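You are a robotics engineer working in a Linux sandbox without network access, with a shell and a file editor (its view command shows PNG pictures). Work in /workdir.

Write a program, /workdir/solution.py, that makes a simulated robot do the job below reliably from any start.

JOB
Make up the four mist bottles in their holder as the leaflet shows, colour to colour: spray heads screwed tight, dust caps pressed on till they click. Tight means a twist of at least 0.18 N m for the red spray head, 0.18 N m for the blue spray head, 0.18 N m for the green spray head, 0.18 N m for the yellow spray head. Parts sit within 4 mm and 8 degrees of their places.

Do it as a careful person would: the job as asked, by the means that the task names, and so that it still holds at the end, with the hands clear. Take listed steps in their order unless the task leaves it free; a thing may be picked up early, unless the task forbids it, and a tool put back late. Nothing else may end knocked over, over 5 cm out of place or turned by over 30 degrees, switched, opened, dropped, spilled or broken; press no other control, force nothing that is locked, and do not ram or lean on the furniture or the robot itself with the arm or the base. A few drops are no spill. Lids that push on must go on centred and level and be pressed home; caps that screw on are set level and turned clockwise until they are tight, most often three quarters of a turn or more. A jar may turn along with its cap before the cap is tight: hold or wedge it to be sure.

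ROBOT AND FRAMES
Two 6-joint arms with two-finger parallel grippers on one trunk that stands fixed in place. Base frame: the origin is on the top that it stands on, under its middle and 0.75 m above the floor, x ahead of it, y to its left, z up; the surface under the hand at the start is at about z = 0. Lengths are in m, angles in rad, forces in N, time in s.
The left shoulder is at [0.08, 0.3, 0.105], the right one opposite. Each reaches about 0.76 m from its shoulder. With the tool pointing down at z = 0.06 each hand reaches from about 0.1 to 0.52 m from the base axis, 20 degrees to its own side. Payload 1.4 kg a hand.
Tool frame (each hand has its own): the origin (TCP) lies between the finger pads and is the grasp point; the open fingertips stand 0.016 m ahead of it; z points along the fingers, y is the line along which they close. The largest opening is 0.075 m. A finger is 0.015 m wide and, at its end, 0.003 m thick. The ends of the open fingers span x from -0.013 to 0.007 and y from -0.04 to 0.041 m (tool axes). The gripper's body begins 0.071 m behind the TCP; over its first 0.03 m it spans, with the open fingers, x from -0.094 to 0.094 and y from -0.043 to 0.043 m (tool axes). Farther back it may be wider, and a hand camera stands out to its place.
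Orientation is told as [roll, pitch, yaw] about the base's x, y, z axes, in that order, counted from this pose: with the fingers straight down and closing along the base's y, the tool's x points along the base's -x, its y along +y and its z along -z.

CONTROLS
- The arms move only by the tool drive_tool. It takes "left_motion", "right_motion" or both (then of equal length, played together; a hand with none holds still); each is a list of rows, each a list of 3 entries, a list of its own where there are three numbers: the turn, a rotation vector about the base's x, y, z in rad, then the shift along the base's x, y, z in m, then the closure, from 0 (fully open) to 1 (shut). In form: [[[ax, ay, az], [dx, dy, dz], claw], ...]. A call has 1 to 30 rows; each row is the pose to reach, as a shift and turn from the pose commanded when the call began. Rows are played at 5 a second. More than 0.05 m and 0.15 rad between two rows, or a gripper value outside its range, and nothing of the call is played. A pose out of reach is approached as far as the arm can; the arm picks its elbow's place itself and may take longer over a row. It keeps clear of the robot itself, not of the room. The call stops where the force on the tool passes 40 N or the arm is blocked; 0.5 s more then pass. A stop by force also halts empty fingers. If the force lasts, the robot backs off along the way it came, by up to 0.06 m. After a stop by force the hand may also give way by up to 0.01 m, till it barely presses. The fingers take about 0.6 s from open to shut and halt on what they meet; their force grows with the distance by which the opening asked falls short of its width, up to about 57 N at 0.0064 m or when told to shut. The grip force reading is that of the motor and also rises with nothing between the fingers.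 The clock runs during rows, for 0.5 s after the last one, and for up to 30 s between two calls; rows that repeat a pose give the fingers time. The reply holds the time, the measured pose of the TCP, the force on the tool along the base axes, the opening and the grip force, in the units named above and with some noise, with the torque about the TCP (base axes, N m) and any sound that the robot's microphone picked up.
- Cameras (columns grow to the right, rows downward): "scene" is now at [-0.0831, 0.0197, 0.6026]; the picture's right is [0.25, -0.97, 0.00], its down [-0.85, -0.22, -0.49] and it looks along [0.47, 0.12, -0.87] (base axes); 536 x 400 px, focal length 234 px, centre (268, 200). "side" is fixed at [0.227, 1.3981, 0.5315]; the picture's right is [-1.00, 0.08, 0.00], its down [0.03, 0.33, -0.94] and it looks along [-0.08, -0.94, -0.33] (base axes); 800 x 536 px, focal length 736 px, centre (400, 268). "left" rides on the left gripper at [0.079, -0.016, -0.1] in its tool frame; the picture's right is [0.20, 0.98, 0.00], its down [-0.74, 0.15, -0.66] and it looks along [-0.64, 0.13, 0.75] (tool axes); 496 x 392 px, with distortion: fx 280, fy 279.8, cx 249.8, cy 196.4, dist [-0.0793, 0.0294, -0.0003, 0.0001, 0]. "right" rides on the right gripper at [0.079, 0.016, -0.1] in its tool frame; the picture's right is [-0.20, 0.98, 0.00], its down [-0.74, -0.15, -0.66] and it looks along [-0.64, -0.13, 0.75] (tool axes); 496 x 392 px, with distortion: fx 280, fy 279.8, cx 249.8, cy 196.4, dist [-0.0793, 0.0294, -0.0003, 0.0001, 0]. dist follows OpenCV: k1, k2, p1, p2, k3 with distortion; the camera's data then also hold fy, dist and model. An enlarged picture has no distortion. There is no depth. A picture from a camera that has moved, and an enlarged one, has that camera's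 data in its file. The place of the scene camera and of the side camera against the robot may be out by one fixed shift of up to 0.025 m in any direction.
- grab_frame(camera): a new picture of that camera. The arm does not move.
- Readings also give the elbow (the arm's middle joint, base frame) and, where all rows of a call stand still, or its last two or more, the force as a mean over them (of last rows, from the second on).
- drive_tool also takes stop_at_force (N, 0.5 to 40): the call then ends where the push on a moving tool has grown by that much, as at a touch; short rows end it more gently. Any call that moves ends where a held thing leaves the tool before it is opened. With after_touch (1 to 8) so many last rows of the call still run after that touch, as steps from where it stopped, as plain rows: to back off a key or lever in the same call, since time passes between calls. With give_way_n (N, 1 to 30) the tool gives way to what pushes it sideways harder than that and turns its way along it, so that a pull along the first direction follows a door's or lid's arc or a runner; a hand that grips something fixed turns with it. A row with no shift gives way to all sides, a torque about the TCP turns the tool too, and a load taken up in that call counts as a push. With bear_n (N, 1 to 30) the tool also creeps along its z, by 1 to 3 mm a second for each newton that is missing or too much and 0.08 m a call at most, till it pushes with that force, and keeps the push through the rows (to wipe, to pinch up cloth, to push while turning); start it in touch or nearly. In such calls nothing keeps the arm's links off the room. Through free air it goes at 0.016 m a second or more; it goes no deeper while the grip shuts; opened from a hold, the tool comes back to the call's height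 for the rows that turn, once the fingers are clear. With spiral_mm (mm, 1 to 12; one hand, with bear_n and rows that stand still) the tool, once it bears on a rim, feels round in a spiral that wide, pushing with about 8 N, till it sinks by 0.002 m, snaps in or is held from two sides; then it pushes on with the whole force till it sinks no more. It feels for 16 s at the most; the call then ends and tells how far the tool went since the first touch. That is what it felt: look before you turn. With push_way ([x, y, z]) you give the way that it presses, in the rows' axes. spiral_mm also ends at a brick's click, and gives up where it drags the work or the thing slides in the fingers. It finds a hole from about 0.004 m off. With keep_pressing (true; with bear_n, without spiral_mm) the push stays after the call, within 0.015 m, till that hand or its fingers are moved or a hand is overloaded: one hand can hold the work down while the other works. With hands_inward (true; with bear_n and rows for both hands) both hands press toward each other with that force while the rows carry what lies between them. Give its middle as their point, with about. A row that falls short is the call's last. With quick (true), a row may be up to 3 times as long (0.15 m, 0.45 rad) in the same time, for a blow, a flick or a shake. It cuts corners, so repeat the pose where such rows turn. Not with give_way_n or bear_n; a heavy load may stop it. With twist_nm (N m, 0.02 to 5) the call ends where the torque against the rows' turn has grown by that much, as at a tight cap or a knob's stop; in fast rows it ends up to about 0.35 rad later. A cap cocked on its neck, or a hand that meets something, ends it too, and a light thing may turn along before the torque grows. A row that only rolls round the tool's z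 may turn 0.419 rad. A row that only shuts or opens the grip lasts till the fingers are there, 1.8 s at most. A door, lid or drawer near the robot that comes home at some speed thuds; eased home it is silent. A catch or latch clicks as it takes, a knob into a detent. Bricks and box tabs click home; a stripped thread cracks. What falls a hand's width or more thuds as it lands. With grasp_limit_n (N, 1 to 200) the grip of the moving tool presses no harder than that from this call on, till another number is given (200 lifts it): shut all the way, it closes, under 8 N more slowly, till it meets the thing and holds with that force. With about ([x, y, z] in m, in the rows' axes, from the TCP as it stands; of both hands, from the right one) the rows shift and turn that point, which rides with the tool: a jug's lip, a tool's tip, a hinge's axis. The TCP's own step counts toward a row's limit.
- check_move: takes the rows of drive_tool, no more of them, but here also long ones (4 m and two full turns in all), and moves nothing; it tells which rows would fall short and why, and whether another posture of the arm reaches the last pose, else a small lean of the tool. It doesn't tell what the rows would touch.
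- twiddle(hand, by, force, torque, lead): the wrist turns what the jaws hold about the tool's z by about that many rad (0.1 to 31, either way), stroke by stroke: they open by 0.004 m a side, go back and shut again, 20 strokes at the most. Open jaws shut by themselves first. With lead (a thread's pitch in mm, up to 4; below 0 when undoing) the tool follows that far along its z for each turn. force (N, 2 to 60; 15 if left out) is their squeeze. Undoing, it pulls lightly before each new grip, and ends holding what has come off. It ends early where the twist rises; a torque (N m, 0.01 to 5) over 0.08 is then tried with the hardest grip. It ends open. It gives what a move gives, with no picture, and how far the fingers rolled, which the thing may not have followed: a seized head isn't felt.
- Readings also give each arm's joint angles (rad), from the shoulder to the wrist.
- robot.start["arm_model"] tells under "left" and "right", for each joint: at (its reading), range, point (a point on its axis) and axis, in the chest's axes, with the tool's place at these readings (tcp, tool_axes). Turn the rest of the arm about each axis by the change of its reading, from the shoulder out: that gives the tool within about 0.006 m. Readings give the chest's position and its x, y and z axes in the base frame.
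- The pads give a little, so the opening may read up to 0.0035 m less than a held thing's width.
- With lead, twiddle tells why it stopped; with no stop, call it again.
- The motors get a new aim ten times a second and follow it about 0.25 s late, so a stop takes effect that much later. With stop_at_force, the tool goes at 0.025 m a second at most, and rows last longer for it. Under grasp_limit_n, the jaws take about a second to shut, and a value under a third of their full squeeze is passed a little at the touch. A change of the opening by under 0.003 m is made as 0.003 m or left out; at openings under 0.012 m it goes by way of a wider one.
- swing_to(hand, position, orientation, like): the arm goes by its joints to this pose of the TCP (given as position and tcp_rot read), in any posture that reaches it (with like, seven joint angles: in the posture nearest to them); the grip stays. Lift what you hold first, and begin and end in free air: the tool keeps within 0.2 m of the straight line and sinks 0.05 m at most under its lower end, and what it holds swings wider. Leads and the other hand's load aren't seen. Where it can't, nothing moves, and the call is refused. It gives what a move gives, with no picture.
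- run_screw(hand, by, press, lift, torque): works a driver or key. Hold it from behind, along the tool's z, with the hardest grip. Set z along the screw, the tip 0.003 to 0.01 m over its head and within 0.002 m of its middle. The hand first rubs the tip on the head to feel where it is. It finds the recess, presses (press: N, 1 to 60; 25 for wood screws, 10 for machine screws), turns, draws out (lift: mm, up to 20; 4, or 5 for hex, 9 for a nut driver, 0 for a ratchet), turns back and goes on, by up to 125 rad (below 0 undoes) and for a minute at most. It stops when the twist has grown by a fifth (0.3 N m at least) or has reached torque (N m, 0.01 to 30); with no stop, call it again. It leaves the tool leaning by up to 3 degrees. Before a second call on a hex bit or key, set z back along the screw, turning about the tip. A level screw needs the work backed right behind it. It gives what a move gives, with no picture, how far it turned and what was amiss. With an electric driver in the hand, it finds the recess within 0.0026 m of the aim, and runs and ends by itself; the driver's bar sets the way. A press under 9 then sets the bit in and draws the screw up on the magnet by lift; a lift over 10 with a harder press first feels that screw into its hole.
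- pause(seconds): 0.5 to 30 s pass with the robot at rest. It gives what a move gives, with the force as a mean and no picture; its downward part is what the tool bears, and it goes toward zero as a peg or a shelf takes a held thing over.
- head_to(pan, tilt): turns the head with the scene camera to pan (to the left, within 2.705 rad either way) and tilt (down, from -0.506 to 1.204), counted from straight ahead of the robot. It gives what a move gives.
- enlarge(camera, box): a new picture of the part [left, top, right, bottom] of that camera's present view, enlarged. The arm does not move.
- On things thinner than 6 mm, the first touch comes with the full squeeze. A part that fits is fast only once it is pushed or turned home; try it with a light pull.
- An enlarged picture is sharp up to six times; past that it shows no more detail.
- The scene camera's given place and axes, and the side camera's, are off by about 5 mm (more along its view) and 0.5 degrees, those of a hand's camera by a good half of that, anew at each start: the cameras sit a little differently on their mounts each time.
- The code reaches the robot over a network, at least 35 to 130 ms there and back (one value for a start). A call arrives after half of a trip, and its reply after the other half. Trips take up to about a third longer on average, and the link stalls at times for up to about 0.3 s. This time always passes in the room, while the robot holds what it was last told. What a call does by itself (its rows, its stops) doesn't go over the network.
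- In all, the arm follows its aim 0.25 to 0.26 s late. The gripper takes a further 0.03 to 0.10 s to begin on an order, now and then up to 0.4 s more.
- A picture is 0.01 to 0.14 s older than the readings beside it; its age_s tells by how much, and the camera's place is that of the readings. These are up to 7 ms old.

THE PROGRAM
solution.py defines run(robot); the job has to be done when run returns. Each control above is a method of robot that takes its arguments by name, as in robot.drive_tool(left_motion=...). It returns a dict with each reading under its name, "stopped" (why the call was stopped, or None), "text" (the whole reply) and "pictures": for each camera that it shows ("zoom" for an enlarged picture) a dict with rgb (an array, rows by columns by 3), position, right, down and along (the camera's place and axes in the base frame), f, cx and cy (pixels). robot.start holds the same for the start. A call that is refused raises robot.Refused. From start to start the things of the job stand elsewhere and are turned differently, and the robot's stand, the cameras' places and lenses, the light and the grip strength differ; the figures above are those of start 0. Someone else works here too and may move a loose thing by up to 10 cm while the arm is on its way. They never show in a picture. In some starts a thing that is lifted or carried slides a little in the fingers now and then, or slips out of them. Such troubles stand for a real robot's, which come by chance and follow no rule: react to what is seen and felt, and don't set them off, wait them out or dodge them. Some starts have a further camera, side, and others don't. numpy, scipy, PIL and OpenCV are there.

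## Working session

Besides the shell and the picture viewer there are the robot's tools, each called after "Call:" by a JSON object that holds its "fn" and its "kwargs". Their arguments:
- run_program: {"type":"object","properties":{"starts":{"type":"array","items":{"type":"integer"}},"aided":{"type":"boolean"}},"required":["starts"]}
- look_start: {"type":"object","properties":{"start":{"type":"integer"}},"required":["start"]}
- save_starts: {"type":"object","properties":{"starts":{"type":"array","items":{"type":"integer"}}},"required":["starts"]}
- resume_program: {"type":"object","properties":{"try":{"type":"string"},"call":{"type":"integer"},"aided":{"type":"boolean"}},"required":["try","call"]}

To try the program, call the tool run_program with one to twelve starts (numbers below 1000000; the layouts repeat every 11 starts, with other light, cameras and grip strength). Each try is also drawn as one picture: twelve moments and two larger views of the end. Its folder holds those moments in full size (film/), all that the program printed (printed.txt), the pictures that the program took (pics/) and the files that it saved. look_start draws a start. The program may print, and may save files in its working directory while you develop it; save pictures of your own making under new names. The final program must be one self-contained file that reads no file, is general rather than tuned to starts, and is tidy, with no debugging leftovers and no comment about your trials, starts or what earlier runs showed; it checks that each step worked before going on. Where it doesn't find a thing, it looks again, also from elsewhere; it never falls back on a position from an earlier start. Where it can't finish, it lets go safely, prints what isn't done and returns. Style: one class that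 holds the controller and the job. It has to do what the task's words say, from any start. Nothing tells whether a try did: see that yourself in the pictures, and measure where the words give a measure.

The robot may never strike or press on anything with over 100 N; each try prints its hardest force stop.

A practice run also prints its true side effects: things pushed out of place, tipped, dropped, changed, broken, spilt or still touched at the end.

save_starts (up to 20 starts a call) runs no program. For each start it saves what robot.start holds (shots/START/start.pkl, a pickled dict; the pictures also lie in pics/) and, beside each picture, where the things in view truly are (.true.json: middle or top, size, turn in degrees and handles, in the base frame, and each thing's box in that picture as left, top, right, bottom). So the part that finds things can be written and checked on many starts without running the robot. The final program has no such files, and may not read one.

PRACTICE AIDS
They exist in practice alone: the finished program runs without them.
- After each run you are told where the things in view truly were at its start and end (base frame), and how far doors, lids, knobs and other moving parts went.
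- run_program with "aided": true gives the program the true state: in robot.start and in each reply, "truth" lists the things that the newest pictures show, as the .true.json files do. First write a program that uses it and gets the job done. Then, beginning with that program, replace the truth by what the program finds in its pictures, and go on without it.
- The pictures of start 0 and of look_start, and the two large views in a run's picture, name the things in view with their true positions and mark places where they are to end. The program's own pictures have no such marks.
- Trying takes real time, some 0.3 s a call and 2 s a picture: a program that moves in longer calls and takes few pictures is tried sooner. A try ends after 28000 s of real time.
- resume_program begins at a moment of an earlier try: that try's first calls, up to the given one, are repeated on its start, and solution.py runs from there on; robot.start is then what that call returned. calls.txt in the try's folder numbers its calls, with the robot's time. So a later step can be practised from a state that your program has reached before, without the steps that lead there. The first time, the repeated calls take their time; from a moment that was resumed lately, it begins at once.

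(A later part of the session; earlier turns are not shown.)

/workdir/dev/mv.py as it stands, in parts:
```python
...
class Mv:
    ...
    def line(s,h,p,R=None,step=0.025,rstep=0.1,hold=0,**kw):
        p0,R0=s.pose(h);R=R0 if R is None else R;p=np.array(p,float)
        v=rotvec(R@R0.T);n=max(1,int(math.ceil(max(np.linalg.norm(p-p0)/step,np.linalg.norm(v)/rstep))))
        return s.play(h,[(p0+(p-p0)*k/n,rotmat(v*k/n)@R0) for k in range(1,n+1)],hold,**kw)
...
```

View /tmp/g.png

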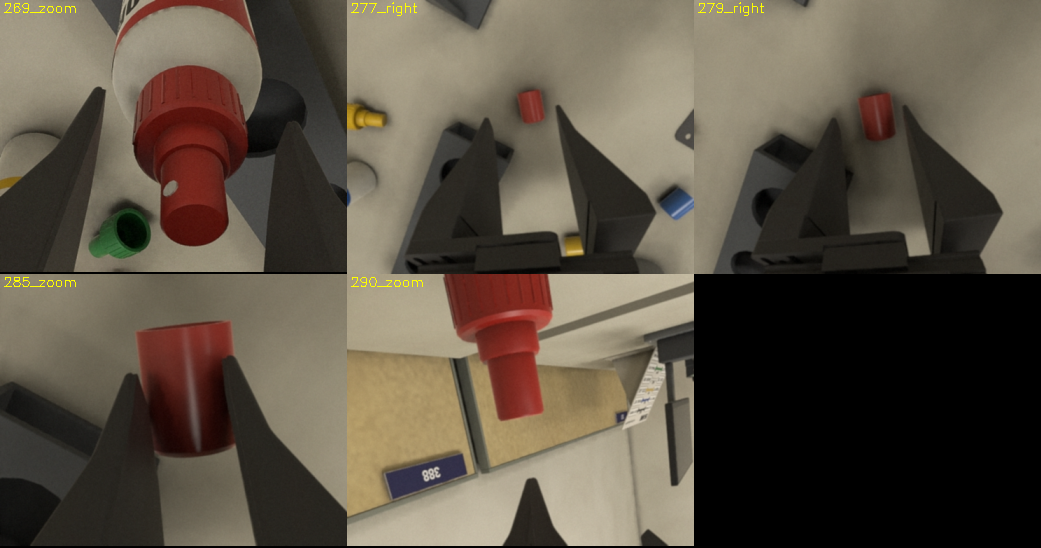

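```bash
cd /workdir; ls; ls dev runs; wc -l dev/*.py; cat dev/kin.py
```

```text
dev
kin0.py
mont.py
pics
runs
shots
show_layouts.py
solution.py
start0
dev:
D.pkl
X4.pkl
blobfit.py
boxfit.py
cal4.py
e1.py
e2.py
e3.py
e4.py
e5.py
e6.py
e7.py
e8.py
e9.py
grid.py
kin.py
modelfit.py
mv.py
refit.py

runs:
002_start8
003_start9
004_start4
005_start4
006_start4
007_start4
008_start4
009_start4
010_start4
011_start4
012_start4
013_start4
014_start4
015_start4
016_start4
   42 dev/blobfit.py
   41 dev/boxfit.py
    2 dev/cal4.py
   22 dev/e1.py
   33 dev/e2.py
   29 dev/e3.py
   27 dev/e4.py
   16 dev/e5.py
   17 dev/e6.py
   12 dev/e7.py
   13 dev/e8.py
   17 dev/e9.py
   20 dev/grid.py
   39 dev/kin.py
   33 dev/modelfit.py
   73 dev/mv.py
   21 dev/refit.py
  457 total
import math, time, pickle
import numpy as np, cv2
from scipy.spatial.transform import Rotation as Ro
SIDE={'left':1.0,'right':-1.0}
DOWN=np.diag([-1.0,1.0,-1.0])
def rx(a): c,s=math.cos(a),math.sin(a); return np.array([[1,0,0],[0,c,-s],[0,s,c]])
def ry(a): c,s=math.cos(a),math.sin(a); return np.array([[c,0,s],[0,1,0],[-s,0,c]])
def rz(a): c,s=math.cos(a),math.sin(a); return np.array([[c,-s,0],[s,c,0],[0,0,1]])
def rotvec(R): return Ro.from_matrix(R).as_rotvec()
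def rotmat(v): return Ro.from_rotvec(v).as_matrix()
def rpy2R(r): return rz(r[2])@ry(r[1])@rx(r[0])@DOWN
def R2rpy(R): return Ro.from_matrix(R@DOWN.T).as_euler('xyz')
def canon(hand,q):
    s=-SIDE[hand]
    return np.array([s*q[0],q[1],q[3],q[4],s*(q[5]-np.pi/2),s*q[6]])
LO=np.array([-2.58,-1.5359,0.035,-1.5359,-1.5359,-2.0595]);HI=np.array([2.58,2.0595,3.054,1.5359,1.5359,2.0595])
def chain(hand,a):
    b=np.array([0.06,0.3*SIDE[hand],0.105]);R1=rz(a[0])
    s=b+R1@[0.02,0,0];R2=R1@ry(a[1]);e=s+R2@[0,0,0.264];R3=R2@ry(a[2]);w4=e+R3@[-0.06,0,0.245]
    R4=R3@ry(a[3]);w5=w4+R4@[0,0,0.074];R5=R4@rx(a[4]);R6=R5@rz(a[5]);t=w5+R6@[0.044,0,0.1663]
    return [b,s,e,w4,w5,w5,t],[R1,R2,R3,R4,R5,R6]
def fk(hand,a):
    P,R=chain(hand,a);return P[-1],R[-1]
L3=math.hypot(0.06,0.245);O3=math.atan2(0.06,0.245)
def ik(hand,p,R):
    w=p-R@[0.044,0,0.1663]-[0.06,0.3*SIDE[hand],0.105]
    a1=math.atan2(w[1],w[0]);M=rz(-a1)@R
    a5=math.asin(max(-1,min(1,-M[1,2])));phi=math.atan2(M[0,2],M[2,2]);a6=math.atan2(M[1,0],M[1,1])
    if phi<-0.5*np.pi: phi+=2*np.pi
    r=math.hypot(w[0],w[1])-0.02-0.074*math.sin(phi);z=w[2]-0.074*math.cos(phi)
    c=(r*r+z*z-0.264**2-L3**2)/(2*0.264*L3)
    if abs(c)>1: return None
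    g=math.acos(c);a2=math.atan2(r,z)-math.atan2(L3*math.sin(g),0.264+L3*c)
    a3=g+O3
    return np.array([a1,a2,a3,phi-a2-a3,a5,a6])
def margin(a): return -9 if a is None else float(min((a-LO).min(),(HI-a).min()))
def tool(az,tilt,roll=0.0):
    """tool leaning outward by tilt toward azimuth az"""
    return rz(az)@ry(-tilt)@DOWN@rz(roll)
```

```bash
cd /workdir/dev; cat mv.py; cat cal4.py; cat e4.py; cat e6.py; cat e9.py
```

```text
AX=[np.array(v,float) for v in([0,0,1],[0,1,0],[0,1,0],[0,1,0],[1,0,0],[0,0,1])]
def grav(h,a):
    P,R=chain(h,a);ms=[(1.5,(P[1]+P[2])/2,1),(1.0,(P[2]+P[3])/2,2),(0.45,(P[3]+P[4])/2,3),(0.35,P[4],4),(0.7,P[4]+R[5]@[0.005,0,0.07],5)]
    return np.array([sum((R[j]@AX[j])@np.cross(c-P[j],[0,0,-9.81*m]) for m,c,k in ms if k>=j) for j in range(6)])
STD=('_position','_tcp_rot','_force','_mean force','_wrist_torque','_finger_gap','_finger_force','_joint angles','_elbow')
def extra(r):
    return [l for l in r['text'].split('\n') if not (l.split(':')[0].endswith(STD) or l.startswith(('time_s','chest','head pan','left joints allow','right joints allow')))]
class Mv:
    def __init__(s,robot):
        s.r=robot;s.st=dict(robot.start);s.grip={h:float(np.clip(1-s.st[h+'_finger_gap']/0.075,0,1)) for h in SIDE};s.out=[];s.f=open('log.txt','w')
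        s.cmd={h:s.rpose(h) for h in SIDE}
    def say(s,*a): print(*a,file=s.f);s.f.flush()
    def upd(s,r):
        s.st.update({k:v for k,v in r.items() if k!='pictures'});s.last=r;return r
    def rpose(s,h): return np.array(s.st[h+'_position']),rpy2R(s.st[h+'_tcp_rot'])
    def dq(s,h,a): return np.array(CAL[h]['off'])+np.array(CAL[h]['comp'])*grav(h,a)
    def rq(s,h): return canon(h,s.st[h+'_joint angles'])
    def q(s,h): a=s.rq(h);return a+s.dq(h,a)
    def pose(s,h): return fk(h,s.q(h))
    def toread(s,h,p,R):
        a=ik(h,np.array(p,float),R);b=a-s.dq(h,a-s.dq(h,a))
        if margin(b)<-0.0:s.say('LIMIT',h,np.round(b,2))
        return fk(h,b)
    def rows(s,h,poses):
        p0,R0=s.cmd[h];return [[rotvec(R@R0.T).tolist(),(p-p0).tolist(),s.grip[h]] for p,R in poses]
    def play(s,h,poses,hold=0,**kw):
        poses=[s.toread(h,*x) for x in poses];poses=poses+[poses[-1]]*hold
        for k in range(0,len(poses),30):
            ch=poses[k:k+30]
            r=s.upd(s.r.drive_tool(**{h+'_motion':s.rows(h,ch)},**kw));s.cmd[h]=ch[-1]
            ex=extra(r)
            if ex:s.say('   note',ex)
            if np.linalg.norm(s.rpose(h)[0]-ch[-1][0])>0.035:s.say('   OFF',np.round((s.rpose(h)[0]-ch[-1][0])*1e3))
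            if r['stopped'] or 'bear_n' in kw:
                s.say('STOP',r['stopped']);s.cmd[h]=s.rpose(h);break
        return r
    def line(s,h,p,R=None,step=0.025,rstep=0.1,hold=0,**kw):
        p0,R0=s.pose(h);R=R0 if R is None else R;p=np.array(p,float)
        v=rotvec(R@R0.T);n=max(1,int(math.ceil(max(np.linalg.norm(p-p0)/step,np.linalg.norm(v)/rstep))))
        return s.play(h,[(p0+(p-p0)*k/n,rotmat(v*k/n)@R0) for k in range(1,n+1)],hold,**kw)
    def joint(s,h,a,hold=0):
        a0=s.q(h);n=1
        while True:
            ps=[fk(h,a0+(a-a0)*k/n) for k in range(n+1)]
            if all(np.linalg.norm(ps[k][0]-ps[k+1][0])<0.04 and np.linalg.norm(rotvec(ps[k][1]@ps[k+1][1].T))<0.12 for k in range(n)):break
            n+=1
        return s.play(h,ps[1:],hold)
    def goto(s,h,p,R):
        a=ik(h,np.array(p,float),R)
        assert margin(a)>-0.05,(p,a)
        return s.joint(h,a)
    def claw(s,h,gap,force=None,n=1):
        s.grip[h]=float(np.clip(1-gap/0.075,0,1));kw={} if force is None else {'grasp_limit_n':force}
        return s.upd(s.r.drive_tool(**{h+'_motion':[[[0,0,0],[0,0,0],s.grip[h]]]*n},**kw))
    def show(s,h,tag=''):
        p,R=s.pose(h);ex=extra(s.last)
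        s.say(f'[{s.r._n}]',tag,'t',s.st['time_s'],'p',np.round(p*1e3,1),'rpy',np.round(np.degrees(R2rpy(R)),1),'F',s.st[h+'_force'],'T',s.st[h+'_wrist_torque'],'gap',s.st[h+'_finger_gap'],s.st[h+'_finger_force'],ex)
    def pic(s,cam,tag=''):
        r=s.r.grab_frame(camera=cam);s.out.append((cam,tag,dict(s.st,pictures=None),r['pictures'][cam],r.get('truth')));s.save();return r
    def save(s): pickle.dump(s.out,open('views.pkl','wb'))
    def zoom(s,cam,X,size,tag=''):
        C,M,f,cx,cy,(H,W)=CAMS[cam];C=np.array(C);M=np.array(M)
        if cam in SIDE: p,R=s.pose(cam);C=p+R@C;M=R@M
        c=(np.array(X)-C)@M;u=c[:2]/c[2]*f+[cx,cy];w=max(size/c[2]*f/2,34)
        box=np.clip([u[0]-w*W/H,u[1]-w,u[0]+w*W/H,u[1]+w],0,[W,H,W,H])
        try:r=s.r.enlarge(camera=cam,box=[int(b) for b in box])
        except s.r.Refused as e: s.say('refused',e);return
        s.out.append((cam,tag,dict(s.st,pictures=None),r['pictures']['zoom'],r.get('truth')));s.save();return r
    def truth(s,name,r=None):
        return [t for t in (r or s.r.grab_frame(camera='scene'))['truth'] if t['name']==name]
def frame(z,y):
    z=np.array(z,float);z/=np.linalg.norm(z);y=np.array(y,float);y-=z*(y@z);y/=np.linalg.norm(y);return np.array([np.cross(y,z),y,z]).T
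np.set_printoptions(precision=4,suppress=True,linewidth=170)
CAL={'left': {'off': [-0.0135, -0.03316, -0.00931, -0.03305, 0.00929, -0.04711], 'comp': [-0.0, 0.00273, 0.00496, -0.0087, 0.02368, 0.00841], 'cam': [-0.00199, -0.00044, -0.00522, 0.00403, 0.00511, -0.00092]}, 'right': {'off': [-0.00529, 0.01909, -0.05822, 0.04714, 0.02603, 0.00522], 'comp': [0.0, -0.00073, 0.00732, 0.00567, 0.00247, 0.0028], 'cam': [-0.00115, 0.00133, 0.01206, 0.00753, -0.01033, -0.00052]}}
CAMS={'scene': ([-0.0813, 0.0079, 0.6023], [[0.0998, -0.8713, 0.4805], [-0.995, -0.0874, 0.0482], [0.0, -0.4829, -0.8757]], 271.8, 268.0, 200.0, (400, 536)), 'right': ([0.0782, 0.0167, -0.0997], [[-0.203, -0.7392, -0.6423], [0.9791, -0.1533, -0.1332], [0.0, -0.6559, 0.7549]], 280.0, 249.8, 196.4, (392, 496)), 'left': ([0.0784, -0.0171, -0.1], [[0.2031, -0.7392, -0.6421], [0.9791, 0.1528, 0.1338], [-0.001, -0.656, 0.7549]], 280.0, 249.8, 196.4, (392, 496)), 'side': ([-0.7464, 0.8337, 0.5086], [[-0.6743, -0.1994, 0.711], [-0.7384, 0.1821, -0.6493], [0.0, -0.9628, -0.2701]], 736.3, 400.0, 268.0, (536, 800))}
Z=np.array([0,0,1.0]);G=np.array([0,0,0.008])
def az(h,p): return math.atan2(p[1]-0.3*SIDE[h],p[0]-0.06)
def home(m,g): m.goto(g,[0.3,0.36*SIDE[g],0.3],tool(0.3*SIDE[g],0.8))
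def tr(m,*names):
    T=m.r.grab_frame(camera='scene')['truth']
    for t in T:
        if any(n in t['name'] for n in names): m.say('    ',t['name'],t['centre'],t['yaw'],t['tilt'],{k:v for k,v in t.items() if k not in('name','centre','size','yaw','tilt','foot_top_z')})
    return T
HOLE=np.array([0.274,0.053,0])+rz(np.radians(-89))@[-0.117,0,0]
def bottle(m):
    h='left';b=np.array([0.236,0.256,0.088]);R=tool(az(h,b),0.25);p=b-R@G
    m.goto(h,p-R[:,2]*0.08,R);m.line(h,p,R,hold=1);m.pic(h,'bottle open');m.claw(h,0,20);m.show(h,'grip');m.pic(h,'bottle grip')
    m.line(h,p+Z*0.06,R);tr(m,'red mist');R=tool(az(h,HOLE),0.25);p=HOLE+Z*0.088-R@G
    m.line(h,p+Z*0.055,R,hold=1);m.show(h,'over');m.say(p*1e3);tr(m,'red mist');m.pic(h,'bottle over')
    m.line(h,p-Z*0.005,R,stop_at_force=5);m.show(h,'down');tr(m,'red mist','holder');m.claw(h,0.06);m.line(h,p-R[:,2]*0.08,R);tr(m,'red mist','holder');home(m,h)
def tube(m):
    h='right';b=np.array([0.359,-0.231,0.140]);R=tool(az(h,b),0.95);p=b-R@G
    m.claw(h,0.03);m.goto(h,p-R[:,2]*0.06,R);m.line(h,p,R,hold=1);m.pic(h,'tube open');m.claw(h,0,15);m.show(h,'grip');m.pic(h,'tube grip');m.zoom('scene',b,0.05,'tube grip')
    m.line(h,p+Z*0.14,R,step=0.012);m.show(h,'lift');tr(m,'tube');m.pic(h,'tube lift');m.zoom('scene',b+Z*0.08,0.16,'tube lift')
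    R=tool(az(h,HOLE),0.95);p=HOLE+Z*0.152-R@G
    m.goto(h,p+Z*0.135,R);m.line(h,p+Z*0.125,R,hold=1);tr(m,'tube');m.pic(h,'tube over');m.zoom('scene',HOLE+Z*0.18,0.16,'tube over');m.zoom('side',HOLE+Z*0.2,0.16,'tube over')
    m.line(h,p+Z*0.02,R,step=0.012);m.pic(h,'tube in');m.line(h,p-Z*0.005,R,stop_at_force=4);m.show(h,'down');tr(m,'tube');m.claw(h,0.03);m.line(h,p-R[:,2]*0.06,R);tr(m,'tube','red mist');m.pic(h,'tube done')
    m.zoom(h,HOLE+Z*0.135,0.05,'neck');m.line(h,p-R[:,2]*0.06+Z*0.08,R)
def run(robot):
    m=Mv(robot)
    for g in SIDE: m.line(g,m.pose(g)[0]+[-0.02,0,0.06],tool(0,0.35));home(m,g)
    bottle(m);tube(m);home(m,'right');m.show('right','end')
NECK=np.array([0.272,0.168,0.140])
def pickpose(c,uaz,alpha):
    u=np.array([math.cos(uaz),math.sin(uaz),0]);z=-Z*math.cos(alpha)-u*math.sin(alpha);x=-u*math.cos(alpha)+Z*math.sin(alpha)
    return np.array([x,np.cross(z,x),z]).T
def head(m):
    h='right';c=np.array([0.367,-0.142,0.013]);uaz=np.radians(-163-90);e=np.radians(16)
    u=np.array([math.cos(uaz)*math.cos(e),math.sin(uaz)*math.cos(e),-math.sin(e)]);al=np.radians(20)
    R=pickpose(c,uaz,al);g=c-u*0.012;p=g-R@np.array([0,0,0.005]);m.say(ik(h,p,R),p)
    m.claw(h,0.05);m.goto(h,p+Z*0.19,rotmat(rotvec(R@m.pose(h)[1].T)*0.6)@m.pose(h)[1]);m.goto(h,p+Z*0.1,R);m.pic(h,'head above');m.line(h,p+Z*0.03,R);m.pic(h,'head above');m.line(h,p,R,hold=1,step=0.01);m.pic(h,'head open')
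    m.claw(h,0,20);m.show(h,'grip');m.pic(h,'head grip');m.line(h,p+Z*0.1,R);tr(m,'red spray');m.pic(h,'head lift');m.zoom(h,p+Z*0.1,0.06,'inhand')
    R=tool(az(h,NECK),np.radians(106)-al);g=NECK+Z*0.005;p=g-R@np.array([0,0,0.005])
    m.goto(h,[0.3,-0.05,0.24],tool(0.8,1.0));m.goto(h,p+Z*0.05,R);m.line(h,p+Z*0.03,R,hold=1);m.show(h,'over');T=tr(m,'red spray','red mist');m.pic(h,'head over');m.zoom(h,NECK+Z*0.025,0.09,'head over')
    t=[t for t in T if t['name']=='red spray head'][0];d=NECK-np.array(t['centre']);d[2]=0;p=p+d
    m.line(h,p+Z*0.03,R,hold=1);tr(m,'red spray');m.line(h,p-Z*0.02,R,stop_at_force=4,step=0.004);m.show(h,'down');tr(m,'red spray','red mist');m.zoom(h,NECK+Z*0.01,0.07,'head on')
    p=m.pose(h)[0];m.claw(h,0.045);tr(m,'red spray');m.line(h,p-R[:,2]*0.05,R);tr(m,'red spray','red mist');m.zoom(h,NECK+Z*0.01,0.07,'head left');m.line(h,p-R[:,2]*0.08+Z*0.06,R);home(m,h)
def run(robot):
    m=Mv(robot);head(m);m.show('right','end')
def stc(m,h,tag):
    T={t['name']:t for t in m.r.grab_frame(camera='scene')['truth']};a=T.get('red dust cap');b=T['red mist bottle'];p,R=m.pose(h)
    m.say(f'[{m.r._n}]',tag,m.st['time_s'],np.round(p*1e3),m.st[h+'_force'],m.st[h+'_wrist_torque'],m.st[h+'_finger_gap'],'| cap',a and (np.round(np.array(a['centre'])*1e3),a['tilt']),'bot',b['centre'],b['tilt'],[x[:60] for x in extra(m.last)]);return T
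def run(robot):
    m=Mv(robot);h='left';p,R=m.pose(h);m.line(h,p,tool(az(h,NECK),0),rstep=0.14);m.line(h,p+[-0.02,0.01,0.06],tool(az(h,NECK),0.3));home(m,h)
    h='right';c=np.array([0.246,-0.158,0.012]);uaz=np.radians(-141-90);u=np.array([math.cos(uaz),math.sin(uaz),0]);al=np.radians(25);gp=np.array([0,0,0.008])
    R=pickpose(c,uaz,al);g=c+u*0.004;p=g-R@gp
    m.claw(h,0.045);m.goto(h,p+Z*0.19,rotmat(rotvec(R@m.pose(h)[1].T)*0.6)@m.pose(h)[1]);m.goto(h,p+Z*0.08,R);m.pic(h,'cap above');m.line(h,p,R,hold=1,step=0.01);m.pic(h,'cap open')
    m.claw(h,0,15);stc(m,h,'grip');m.line(h,p+Z*0.1,R);stc(m,h,'lift');m.zoom(h,p+Z*0.1,0.06,'inhand')
    N=np.array([0.272,0.166,0.143]);R=tool(az(h,N),np.pi/2-al);g=N+Z*0.019;p=g-R@gp
    m.goto(h,[0.3,-0.05,0.24],tool(0.8,1.0));m.goto(h,p+Z*0.05,R);m.line(h,p+Z*0.035,R,hold=1);T=stc(m,h,'over');m.zoom(h,N+Z*0.03,0.09,'cap over')
    d=N-np.array(T['red dust cap']['centre']);d[2]=0;p=p+d
    m.line(h,p+Z*0.035,R,hold=1);stc(m,h,'over');m.line(h,p-Z*0.02,R,stop_at_force=4,step=0.004);stc(m,h,'down');m.zoom(h,N+Z*0.01,0.07,'cap on')
    p=m.pose(h)[0]
    for k in range(1,9):
        m.play(h,[(p-Z*0.004*k,R)],hold=1);stc(m,h,f'push{k}')
    m.line(h,m.pose(h)[0]);p=m.pose(h)[0];m.claw(h,0.045);stc(m,h,'open');m.line(h,p-R[:,2]*0.05,R);stc(m,h,'away');m.zoom(h,N+Z*0.01,0.07,'cap left')
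```

```bash
cd /workdir/dev; cat e7.py e8.py; cat blobfit.py modelfit.py boxfit.py; cat ../show_layouts.py; python3 ../show_layouts.py | head -150
```

```text
def st(m,h,tag):
    T={t['name']:t for t in m.r.grab_frame(camera='scene')['truth']};a=T['red spray head'];b=T['red mist bottle'];p,R=m.pose(h)
    m.say(f'[{m.r._n}]',tag,m.st['time_s'],np.round(p*1e3,1),np.round(np.degrees(R2rpy(R)),1),m.st[h+'_force'],m.st[h+'_wrist_torque'],m.st[h+'_finger_gap'],'| head',a['centre'],a['yaw'],a['tilt'],'bottle',b['centre'],b['yaw'],b['tilt'],'rel',(a['yaw']-b['yaw'])%360,T['bottle holder']['centre'],extra(m.last))
def run(robot):
    m=Mv(robot);h='left';a0=az(h,NECK);R=tool(a0,0);p=NECK+Z*0.013
    m.claw(h,0.05);m.goto(h,p+Z*0.06-rz(a0)@[0.02,0,0],tool(a0,0.3));m.line(h,p+Z*0.01,R);m.line(h,p,R)
    for s in range(3):
        m.line(h,p,tool(a0+(0.01 if s else 0),0));m.line(h,p,tool(a0+1.75,0),hold=1);st(m,h,'at')
        m.claw(h,0,20);st(m,h,'grip')
        for k in range(1,6):
            m.line(h,p-Z*(0.003+0.0003*k),tool(a0+1.75-0.7*k,0));st(m,h,f'turn{k}')
        m.claw(h,0.05);st(m,h,'open')
def st(m,h,tag):
    T={t['name']:t for t in m.r.grab_frame(camera='scene')['truth']};a=T['red spray head'];b=T['red mist bottle'];p,R=m.pose(h)
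    m.say(f'[{m.r._n}]',tag,m.st['time_s'],np.round(p*1e3),round(np.degrees(R2rpy(R))[2]),m.st[h+'_force'],m.st[h+'_wrist_torque'][2],'| head',np.round(np.array(a['centre'])*1e3),a['yaw'],a['tilt'],'bot',b['yaw'],'rel',(a['yaw']-b['yaw'])%360,extra(m.last))
def run(robot):
    m=Mv(robot);h='left';a0=az(h,NECK);p=NECK+Z*0.009+[0.0045,-0.002,0]
    for s in range(2):
        m.line(h,p,tool(a0,0),rstep=0.14);m.line(h,p,tool(a0+1.75,0),hold=1,rstep=0.14);st(m,h,'at')
        m.claw(h,0,45);st(m,h,'grip');d=(0.01,0.03)[s]
        m.line(h,p-Z*d,tool(a0+1.75,0))
        for k in range(10):
            m.play(h,[(p-Z*d,tool(a0+1.75-0.35*k-0.07*j,0)) for j in range(1,6)],hold=2);st(m,h,f'turn{k}')
        m.line(h,p);m.claw(h,0.05);st(m,h,'open')
    m.pic(h);m.zoom(h,NECK,0.07)
from boxfit import *
def classes(rgb):
    hsv=cv2.cvtColor(rgb,cv2.COLOR_RGB2HSV).astype(float);H=hsv[...,0]*2;S=hsv[...,1]/255;V=hsv[...,2]
    return {'red':((H<18)|(H>340))&(S>0.45)&(V>30),'yellow':(H>32)&(H<60)&(S>0.62)&(V>50),'green':(H>85)&(H<165)&(S>0.35)&(V>20),'blue':(H>190)&(H<240)&(S>0.3)&(V>25)}
def silh(p,C,R,t):
    u=proj(p,C,R,pts(t)).reshape(-1,24,2);lo=u.reshape(-1,2).min(0)-2;k=8
    sz=((u.reshape(-1,2).max(0)-lo+3)*k).astype(int)
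    if sz.max()>3000: return None
    m=np.zeros((sz[1],sz[0]),np.uint8)
    for i in range(len(u)-1):
        cv2.fillConvexPoly(m,cv2.convexHull(((np.vstack([u[i],u[i+1]])-lo)*k).astype(np.int32)),1)
    M=cv2.moments(m);return np.array([M['m10'],M['m01']])/M['m00']/k+lo,M['m00']/k/k
def fitblobs(p,truth,x0=None):
    C0=np.array(p['position']);R0=camR(p);cl=classes(p['rgb']);B={}
    for c,m in cl.items():
        n,l,st,cen=cv2.connectedComponentsWithStats(m.astype(np.uint8));B[c]=[(cen[i],st[i,4]) for i in range(1,n) if st[i,4]>25]
    T=[t for t in truth if t['name'].split()[-1] in('head','cap') and ((np.array(t['centre'])-C0)@R0)[2]>0.05]
    S=[(t,silh(p,C0,R0,t)) for t in T];S=[(t,s) for t,s in S if s is not None and -40<s[0][0]<540 and -40<s[0][1]<430]
    cand=[(i,b[0]) for i,(t,s) in enumerate(S) for b in B[t['name'].split()[0]] if np.linalg.norm(b[0]-s[0])<45 and 0.75<b[1]/s[1]<1.3]
    best=[]
    for i,b in cand:
        d=b-S[i][1][0];g={}
        for j,c in cand:
            if np.linalg.norm(c-S[j][1][0]-d)<14:g[j]=c
        if len(g)>len(best):best=g
    if len(best)<3:return None
    X=np.array([S[j][0]['centre'] for j in best]);off=np.array([S[j][1][0] for j in best])-proj(p,C0,R0,X)
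    return X,np.array(list(best.values()))-off+0.5
if __name__=='__main__':
    import sys
    V=pickle.load(open('../runs/005_start4/views.pkl','rb'));D=[]
    for h,st,p,truth in V:
        if h=='scene':continue
        o=fitblobs(p,truth)
        if o is None: continue
        X,U=o;C0=np.array(p['position']);R0=camR(p)
        s=least_squares(lambda x:np.r_[(proj(p,C0+x[:3],rotmat(x[3:])@R0,X)-U).ravel(),x[:3]*30],np.zeros(6),loss='soft_l1');x=s.x
        a=canon(h,st[h+'_joint angles']);P,R=fk(h,a)
        dt=x[:3]+(rotmat(x[3:])-np.eye(3))@(P-p['position'])
        D.append((h,a,st,p,X,U))
        print(h[0],np.round(a,1),'dTCP',np.round(dt*1e3,0),'rot',np.round(np.degrees(x[3:]),1),'tool',np.round(np.degrees(R.T@x[3:]),1),round(np.abs(s.fun).mean(),2),len(X))
    pickle.dump(D,open('D.pkl','wb'))
from blobfit import *
D=pickle.load(open('D.pkl','rb'))
AX=[np.array(v,float) for v in([0,0,1],[0,1,0],[0,1,0],[0,1,0],[1,0,0],[0,0,1])]
def grav(h,a):
    P,R=chain(h,a);ms=[(1.5,(P[1]+P[2])/2,1),(1.0,(P[2]+P[3])/2,2),(0.45,(P[3]+P[4])/2,3),(0.35,P[4],4),(0.7,P[4]+R[5]@[0.005,0,0.07],5)]
    return np.array([sum((R[j]@AX[j])@np.cross(c-P[j],[0,0,-9.81*m]) for m,c,k in ms if k>=j) for j in range(6)])
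def model(h,a,st,p,x,kind):
    P0,R0=np.array(st[h+'_position']),rpy2R(st[h+'_tcp_rot'])
    mp=R0.T@(p['position']-P0);mR=R0.T@camR(p)
    dq=x['off']+x['comp']*grav(h,a)+x['gain']*a+x['back']*np.tanh(grav(h,a)/0.1)+x['s']*np.sin(a)+x['c']*np.cos(a)
    P,R=fk(h,a+dq);Pn,Rn=fk(h,a);dR=R@Rn.T;P=P0+P-Pn;R=dR@R0
    b=np.array([0.06,0.3*SIDE[h],0]);B=rotmat(x['base'][3:]);P=b+B@(P-b)+x['base'][:3];R=B@R
    return P+R@(mp+x['cam'][:3]),R@rotmat(x['cam'][3:])@mR
SIG={'off':0.03,'comp':0.01,'gain':0.02,'back':0.01,'s':0.02,'c':0.02,'base':np.array([.005]*3+[.02]*3),'cam':np.array([.003]*3+[.005]*3)}
def fit(h,use,DD,verbose=True):
    def unpack(v):
        x={k:np.zeros(6) for k in SIG}
        for i,k in enumerate(use):x[k]=v[6*i:6*i+6]*SIG[k]
        return x
    def res(v):
        x=unpack(v);o=[v*0.3]
        for hh,a,st,p,X,U in DD:
            if hh==h:o.append((proj(p,*model(h,a,st,p,x,0),X)-U).ravel())
        return np.concatenate(o)
    s=least_squares(res,np.zeros(6*len(use)),loss='soft_l1');x=unpack(s.x)
    print(h,use,'rms px',np.sqrt((s.fun[len(s.x):]**2).mean()).round(2),len(s.fun)-len(s.x))
    if verbose:
        for k in use:print('   ',k,np.round(x[k]*1e3,1))
    return x
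if __name__=='__main__':
  for h in SIDE:
    for use in (['off','cam'],['off','cam','comp'],['off','cam','base'],['off','cam','gain'],['off','cam','s','c'],['off','cam','comp','base']):
        fit(h,use,D)
from kin import *
from scipy.optimize import least_squares
np.set_printoptions(precision=4,suppress=True,linewidth=170)
def camR(p): 
    R=np.array([p['right'],p['down'],p['along']]).T;U,_,V=np.linalg.svd(R);return U@V
def proj(p,C,R,X):
    c=(X-C)@R;x=c[:,:2]/c[:,2:]
    if 'dist' in p:
        k1,k2,p1,p2,k3=p['dist'];r2=np.minimum((x*x).sum(1),3.0);f=1+k1*r2+k2*r2*r2
        x=np.stack([x[:,0]*f+2*p1*x[:,0]*x[:,1]+p2*(r2+2*x[:,0]**2),x[:,1]*f+p1*(r2+2*x[:,1]**2)+2*p2*x[:,0]*x[:,1]],1)
    return x*[p['f'],p.get('fy',p['f'])]+[p['cx'],p['cy']]
PROF={'head':[(0.015,-0.022),(0.015,-0.004),(0.009,0.0),(0.009,0.006),(0.007,0.006),(0.007,0.022)],
 'cap':[(0.0118,-0.015),(0.0115,0.015)],'bottle':[(0.021,-0.0675),(0.023,-0.064),(0.023,0.036),(0.012,0.052),(0.012,0.0675)],
 'tube':[(0.002,-0.066),(0.0105,0.05),(0.0105,0.052),(0.0045,0.066)]}
def pts(t):
    k=t['name'].split()[-1];c=np.array(t['centre']);y=np.radians(t['yaw'])
    if k=='holder':
        return c+np.array([[a,b,d] for a in(-.156,.156) for b in(-.036,.036) for d in(-.02,.019)])@rz(y).T
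    R=rz(y)@rx(np.radians(t['tilt']));a=np.linspace(0,2*np.pi,24,endpoint=False)
    return c+np.array([[r*np.cos(b),r*np.sin(b),z] for r,z in PROF[k] for b in a])@R.T
def fitview(p,truth):
    C0=np.array(p['position']);R0=camR(p);H,W=p['rgb'].shape[:2]
    obs=[(pts(t),np.array(t['box'],float)) for t in truth if 'box' in t and t['box'][0]>2 and t['box'][1]>2 and t['box'][2]<W-2 and t['box'][3]<H-2]
    def res(x):
        C=C0+x[:3];R=rotmat(x[3:])@R0;o=[]
        for X,b in obs:
            u=proj(p,C,R,X);o+=list(np.r_[u.min(0),u.max(0)]-b)
        return np.array(o)
    if len(obs)<4:return None
    s=least_squares(res,np.zeros(6),loss='soft_l1',f_scale=1.0)
    return s.x,np.median(np.abs(s.fun)),len(obs),s.fun
if __name__=='__main__':
    V=pickle.load(open('../runs/005_start4/views.pkl','rb'))
    for h,st,p,truth in V:
        o=fitview(p,truth)
        if o is None: print(h,'few');continue
        x,r,n,fun=o
        if h=='scene': print(h,x[:3]*1e3,np.degrees(x[3:]),r,n);print(np.round(fun.reshape(-1,4),1).tolist());continue
        a=canon(h,st[h+'_joint angles']);P,R=fk(h,a)
        dt=x[:3]+(rotmat(x[3:])-np.eye(3))@(P-p['position'])
        print(h[0],np.round(a,1),'dTCP',np.round(dt*1e3,1),'rot',np.round(np.degrees(x[3:]),1),'tool',np.round(np.degrees(R.T@x[3:]),1),round(r,2),n)
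import pickle, json, glob
import numpy as np, cv2
ims=[]
for s in range(11):
    d=pickle.load(open(f'shots/{s}/start.pkl','rb'))
    print('=== start',s, list(d['pictures'].keys()), d['head pan, tilt'], d['chest position'], d['left_position'], d['right_position'])
    p=d['pictures']['scene']; print(p['position'],p['f'],p['rgb'].shape, d['pictures']['left']['f'], d['pictures']['left']['dist'])
    seen={}
    for f in glob.glob(f'shots/{s}/pics/*.true.json'):
        for t in json.load(open(f))['things']:
            seen[(t['name'],tuple(t['centre']))]=t
    for k in sorted(seen):
        t=seen[k]; print('  ',t['name'],t['centre'],t['size'],t['yaw'],t['tilt'])
    ims.append(cv2.resize(p['rgb'],(536,400)))
ims.append(ims[0]*0)
g=np.vstack([np.hstack(ims[i*3:i*3+3]) for i in range(4)])
cv2.imwrite('/tmp/g.png',g[...,::-1])Traceback (most recent call last):
  File "/workdir/dev/../show_layouts.py", line 5, in <module>
    d=pickle.load(open(f'shots/{s}/start.pkl','rb'))
                  ~~~~^^^^^^^^^^^^^^^^^^^^^^^^^^^^^
FileNotFoundError: [Errno 2] No such file or directory: 'shots/0/start.pkl'
```

View /workdir/start0/pics/000_scene.png

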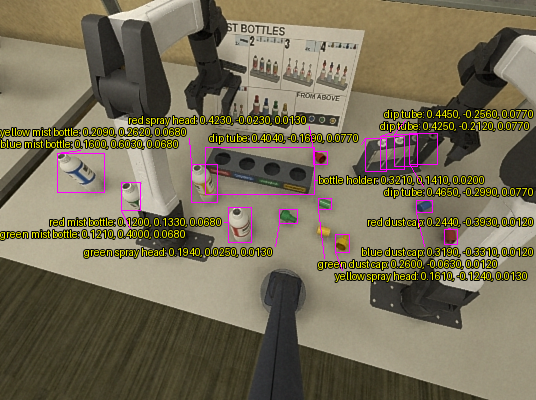

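```bash
cd /workdir; cat > dev/lay.py <<'E'
import pickle, json, glob, numpy as np
def layout(s):
    seen={}
    for f in glob.glob(f'/workdir/shots/{s}/pics/*.true.json'):
        for t in json.load(open(f))['things']:
            seen[(t['name'],tuple(t['centre']))]=t
    return [seen[k] for k in sorted(seen)]
if __name__=='__main__':
    import cv2
    ims=[]
    COL={'red':(0,0,220),'blue':(220,80,0),'green':(0,160,0),'yellow':(0,190,220)}
    for s in range(11):
        k=330;im=np.full((280,580,3),255,np.uint8)
        P=lambda x,y:(int((0.93-y)*k),int((0.72-x)*k))
        for y in(.3,-.3):
            cv2.circle(im,P(.06,y),int(.05*k),(0,0,0),1);cv2.circle(im,P(.06,y),int(.345*k),(200,200,200),1);cv2.circle(im,P(.06,y),int(.6*k),(220,220,220),1)
        cv2.circle(im,P(0,0),int(.03*k),(0,0,0),-1)
        L=layout(s)
        for t in L:
            c=np.array(t['centre']);n=t['name'];col=COL.get(n.split()[0],(90,90,90));a=np.radians(t['yaw'])
            if 'holder' in n:
                u=np.array([np.cos(a),np.sin(a)]);v=np.array([-u[1],u[0]])
                cv2.polylines(im,[np.array([P(*(c[:2]+i*.156*u+j*.036*v)) for i,j in((1,1),(1,-1),(-1,-1),(-1,1))])],True,col,1)
                for i,cc in enumerate(['red','blue','green','yellow']):cv2.circle(im,P(*(c[:2]+(-.117+.078*i)*u)),int(.026*k),COL[cc],1)
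            elif 'bottle' in n and t['tilt']<45: cv2.circle(im,P(*c[:2]),int(.023*k),col,-1)
            elif 'tube' in n: cv2.circle(im,P(*c[:2]),3,col,-1)
            else:
                u=np.array([np.cos(a-np.pi/2),np.sin(a-np.pi/2)]);l=.0675 if 'bottle' in n else .015
                cv2.line(im,P(*(c[:2]-u*l)),P(*(c[:2]+u*l)),col,14 if 'bottle' in n else 7 if 'head' in n else 4);cv2.line(im,P(*c[:2]),P(*(c[:2]+u*(l+.025))),(0,0,0),1)
        cv2.putText(im,f'{s} n={len(L)}',(5,20),0,.6,(0,0,0));cv2.rectangle(im,(0,0),(579,279),(0,0,0));ims.append(im)
    ims.append(ims[0]*0+255)
    cv2.imwrite('/tmp/g.png',np.vstack([np.hstack(ims[i*3:i*3+3]) for i in range(4)]))
E
python3 dev/lay.py; python3 -c "
import json;print(json.load(open('/workdir/shots/2/pics/000_scene.true.json'))) " | cut -c1-1500; ls shots/2/pics
```

```text
{'time_s': 0.0, 'things': [{'name': 'bottle holder', 'centre': [0.285, -0.228, 0.02], 'size': [0.312, 0.072, 0.039], 'yaw': -85.0, 'tilt': 0, 'foot_top_z': [0.0, 0.039], 'box': [226, 160, 328, 227]}, {'name': 'red mist bottle', 'centre': [0.125, -0.094, 0.068], 'size': [0.047, 0.046, 0.135], 'yaw': 108.0, 'tilt': 0, 'foot_top_z': [0.0, 0.135], 'box': [247, 234, 268, 267]}, {'name': 'dip tube', 'centre': [0.351, -0.504, 0.077], 'size': [0.021, 0.021, 0.132], 'yaw': -93.0, 'tilt': 0, 'foot_top_z': [0.011, 0.143], 'box': [342, 119, 355, 151]}, {'name': 'blue mist bottle', 'centre': [0.246, 0.053, 0.068], 'size': [0.047, 0.046, 0.135], 'yaw': -77.0, 'tilt': 0, 'foot_top_z': [0.0, 0.135], 'box': [170, 214, 201, 249]}, {'name': 'dip tube', 'centre': [0.348, -0.552, 0.077], 'size': [0.021, 0.021, 0.132], 'yaw': -93.0, 'tilt': 0, 'foot_top_z': [0.011, 0.143], 'box': [353, 115, 369, 148]}, {'name': 'green mist bottle', 'centre': [0.082, 0.093, 0.068], 'size':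 [0.047, 0.046, 0.135], 'yaw': -55.0, 'tilt': 0, 'foot_top_z': [0.0, 0.135], 'box': [167, 287, 203, 318]}, {'name': 'dip tube', 'centre': [0.346, -0.6, 0.077], 'size': [0.021, 0.021, 0.132], 'yaw': -93.0, 'tilt': 0, 'foot_top_z': [0.011, 0.143], 'box': [365, 111, 382, 144]}, {'name': 'yellow mist bottle', 'centre': [0.129, 0.022, 0.023], 'size': [0.047, 0.046, 0.135], 'yaw': 2.0, 'tilt': 90, 'foot_top_z': [-0.001, 0.046], 'box': [184, 257, 242, 294]}, {'name': 'dip tube', 'centre': [0.343, -0.648, 0.077], 'size': [0.021, 0.021, 0.
000_left.json
000_left.png
000_left.true.json
000_right.json
000_right.png
000_right.true.json
000_scene.json
000_scene.png
000_scene.true.json
000_side.json
000_side.png
000_side.true.json
```

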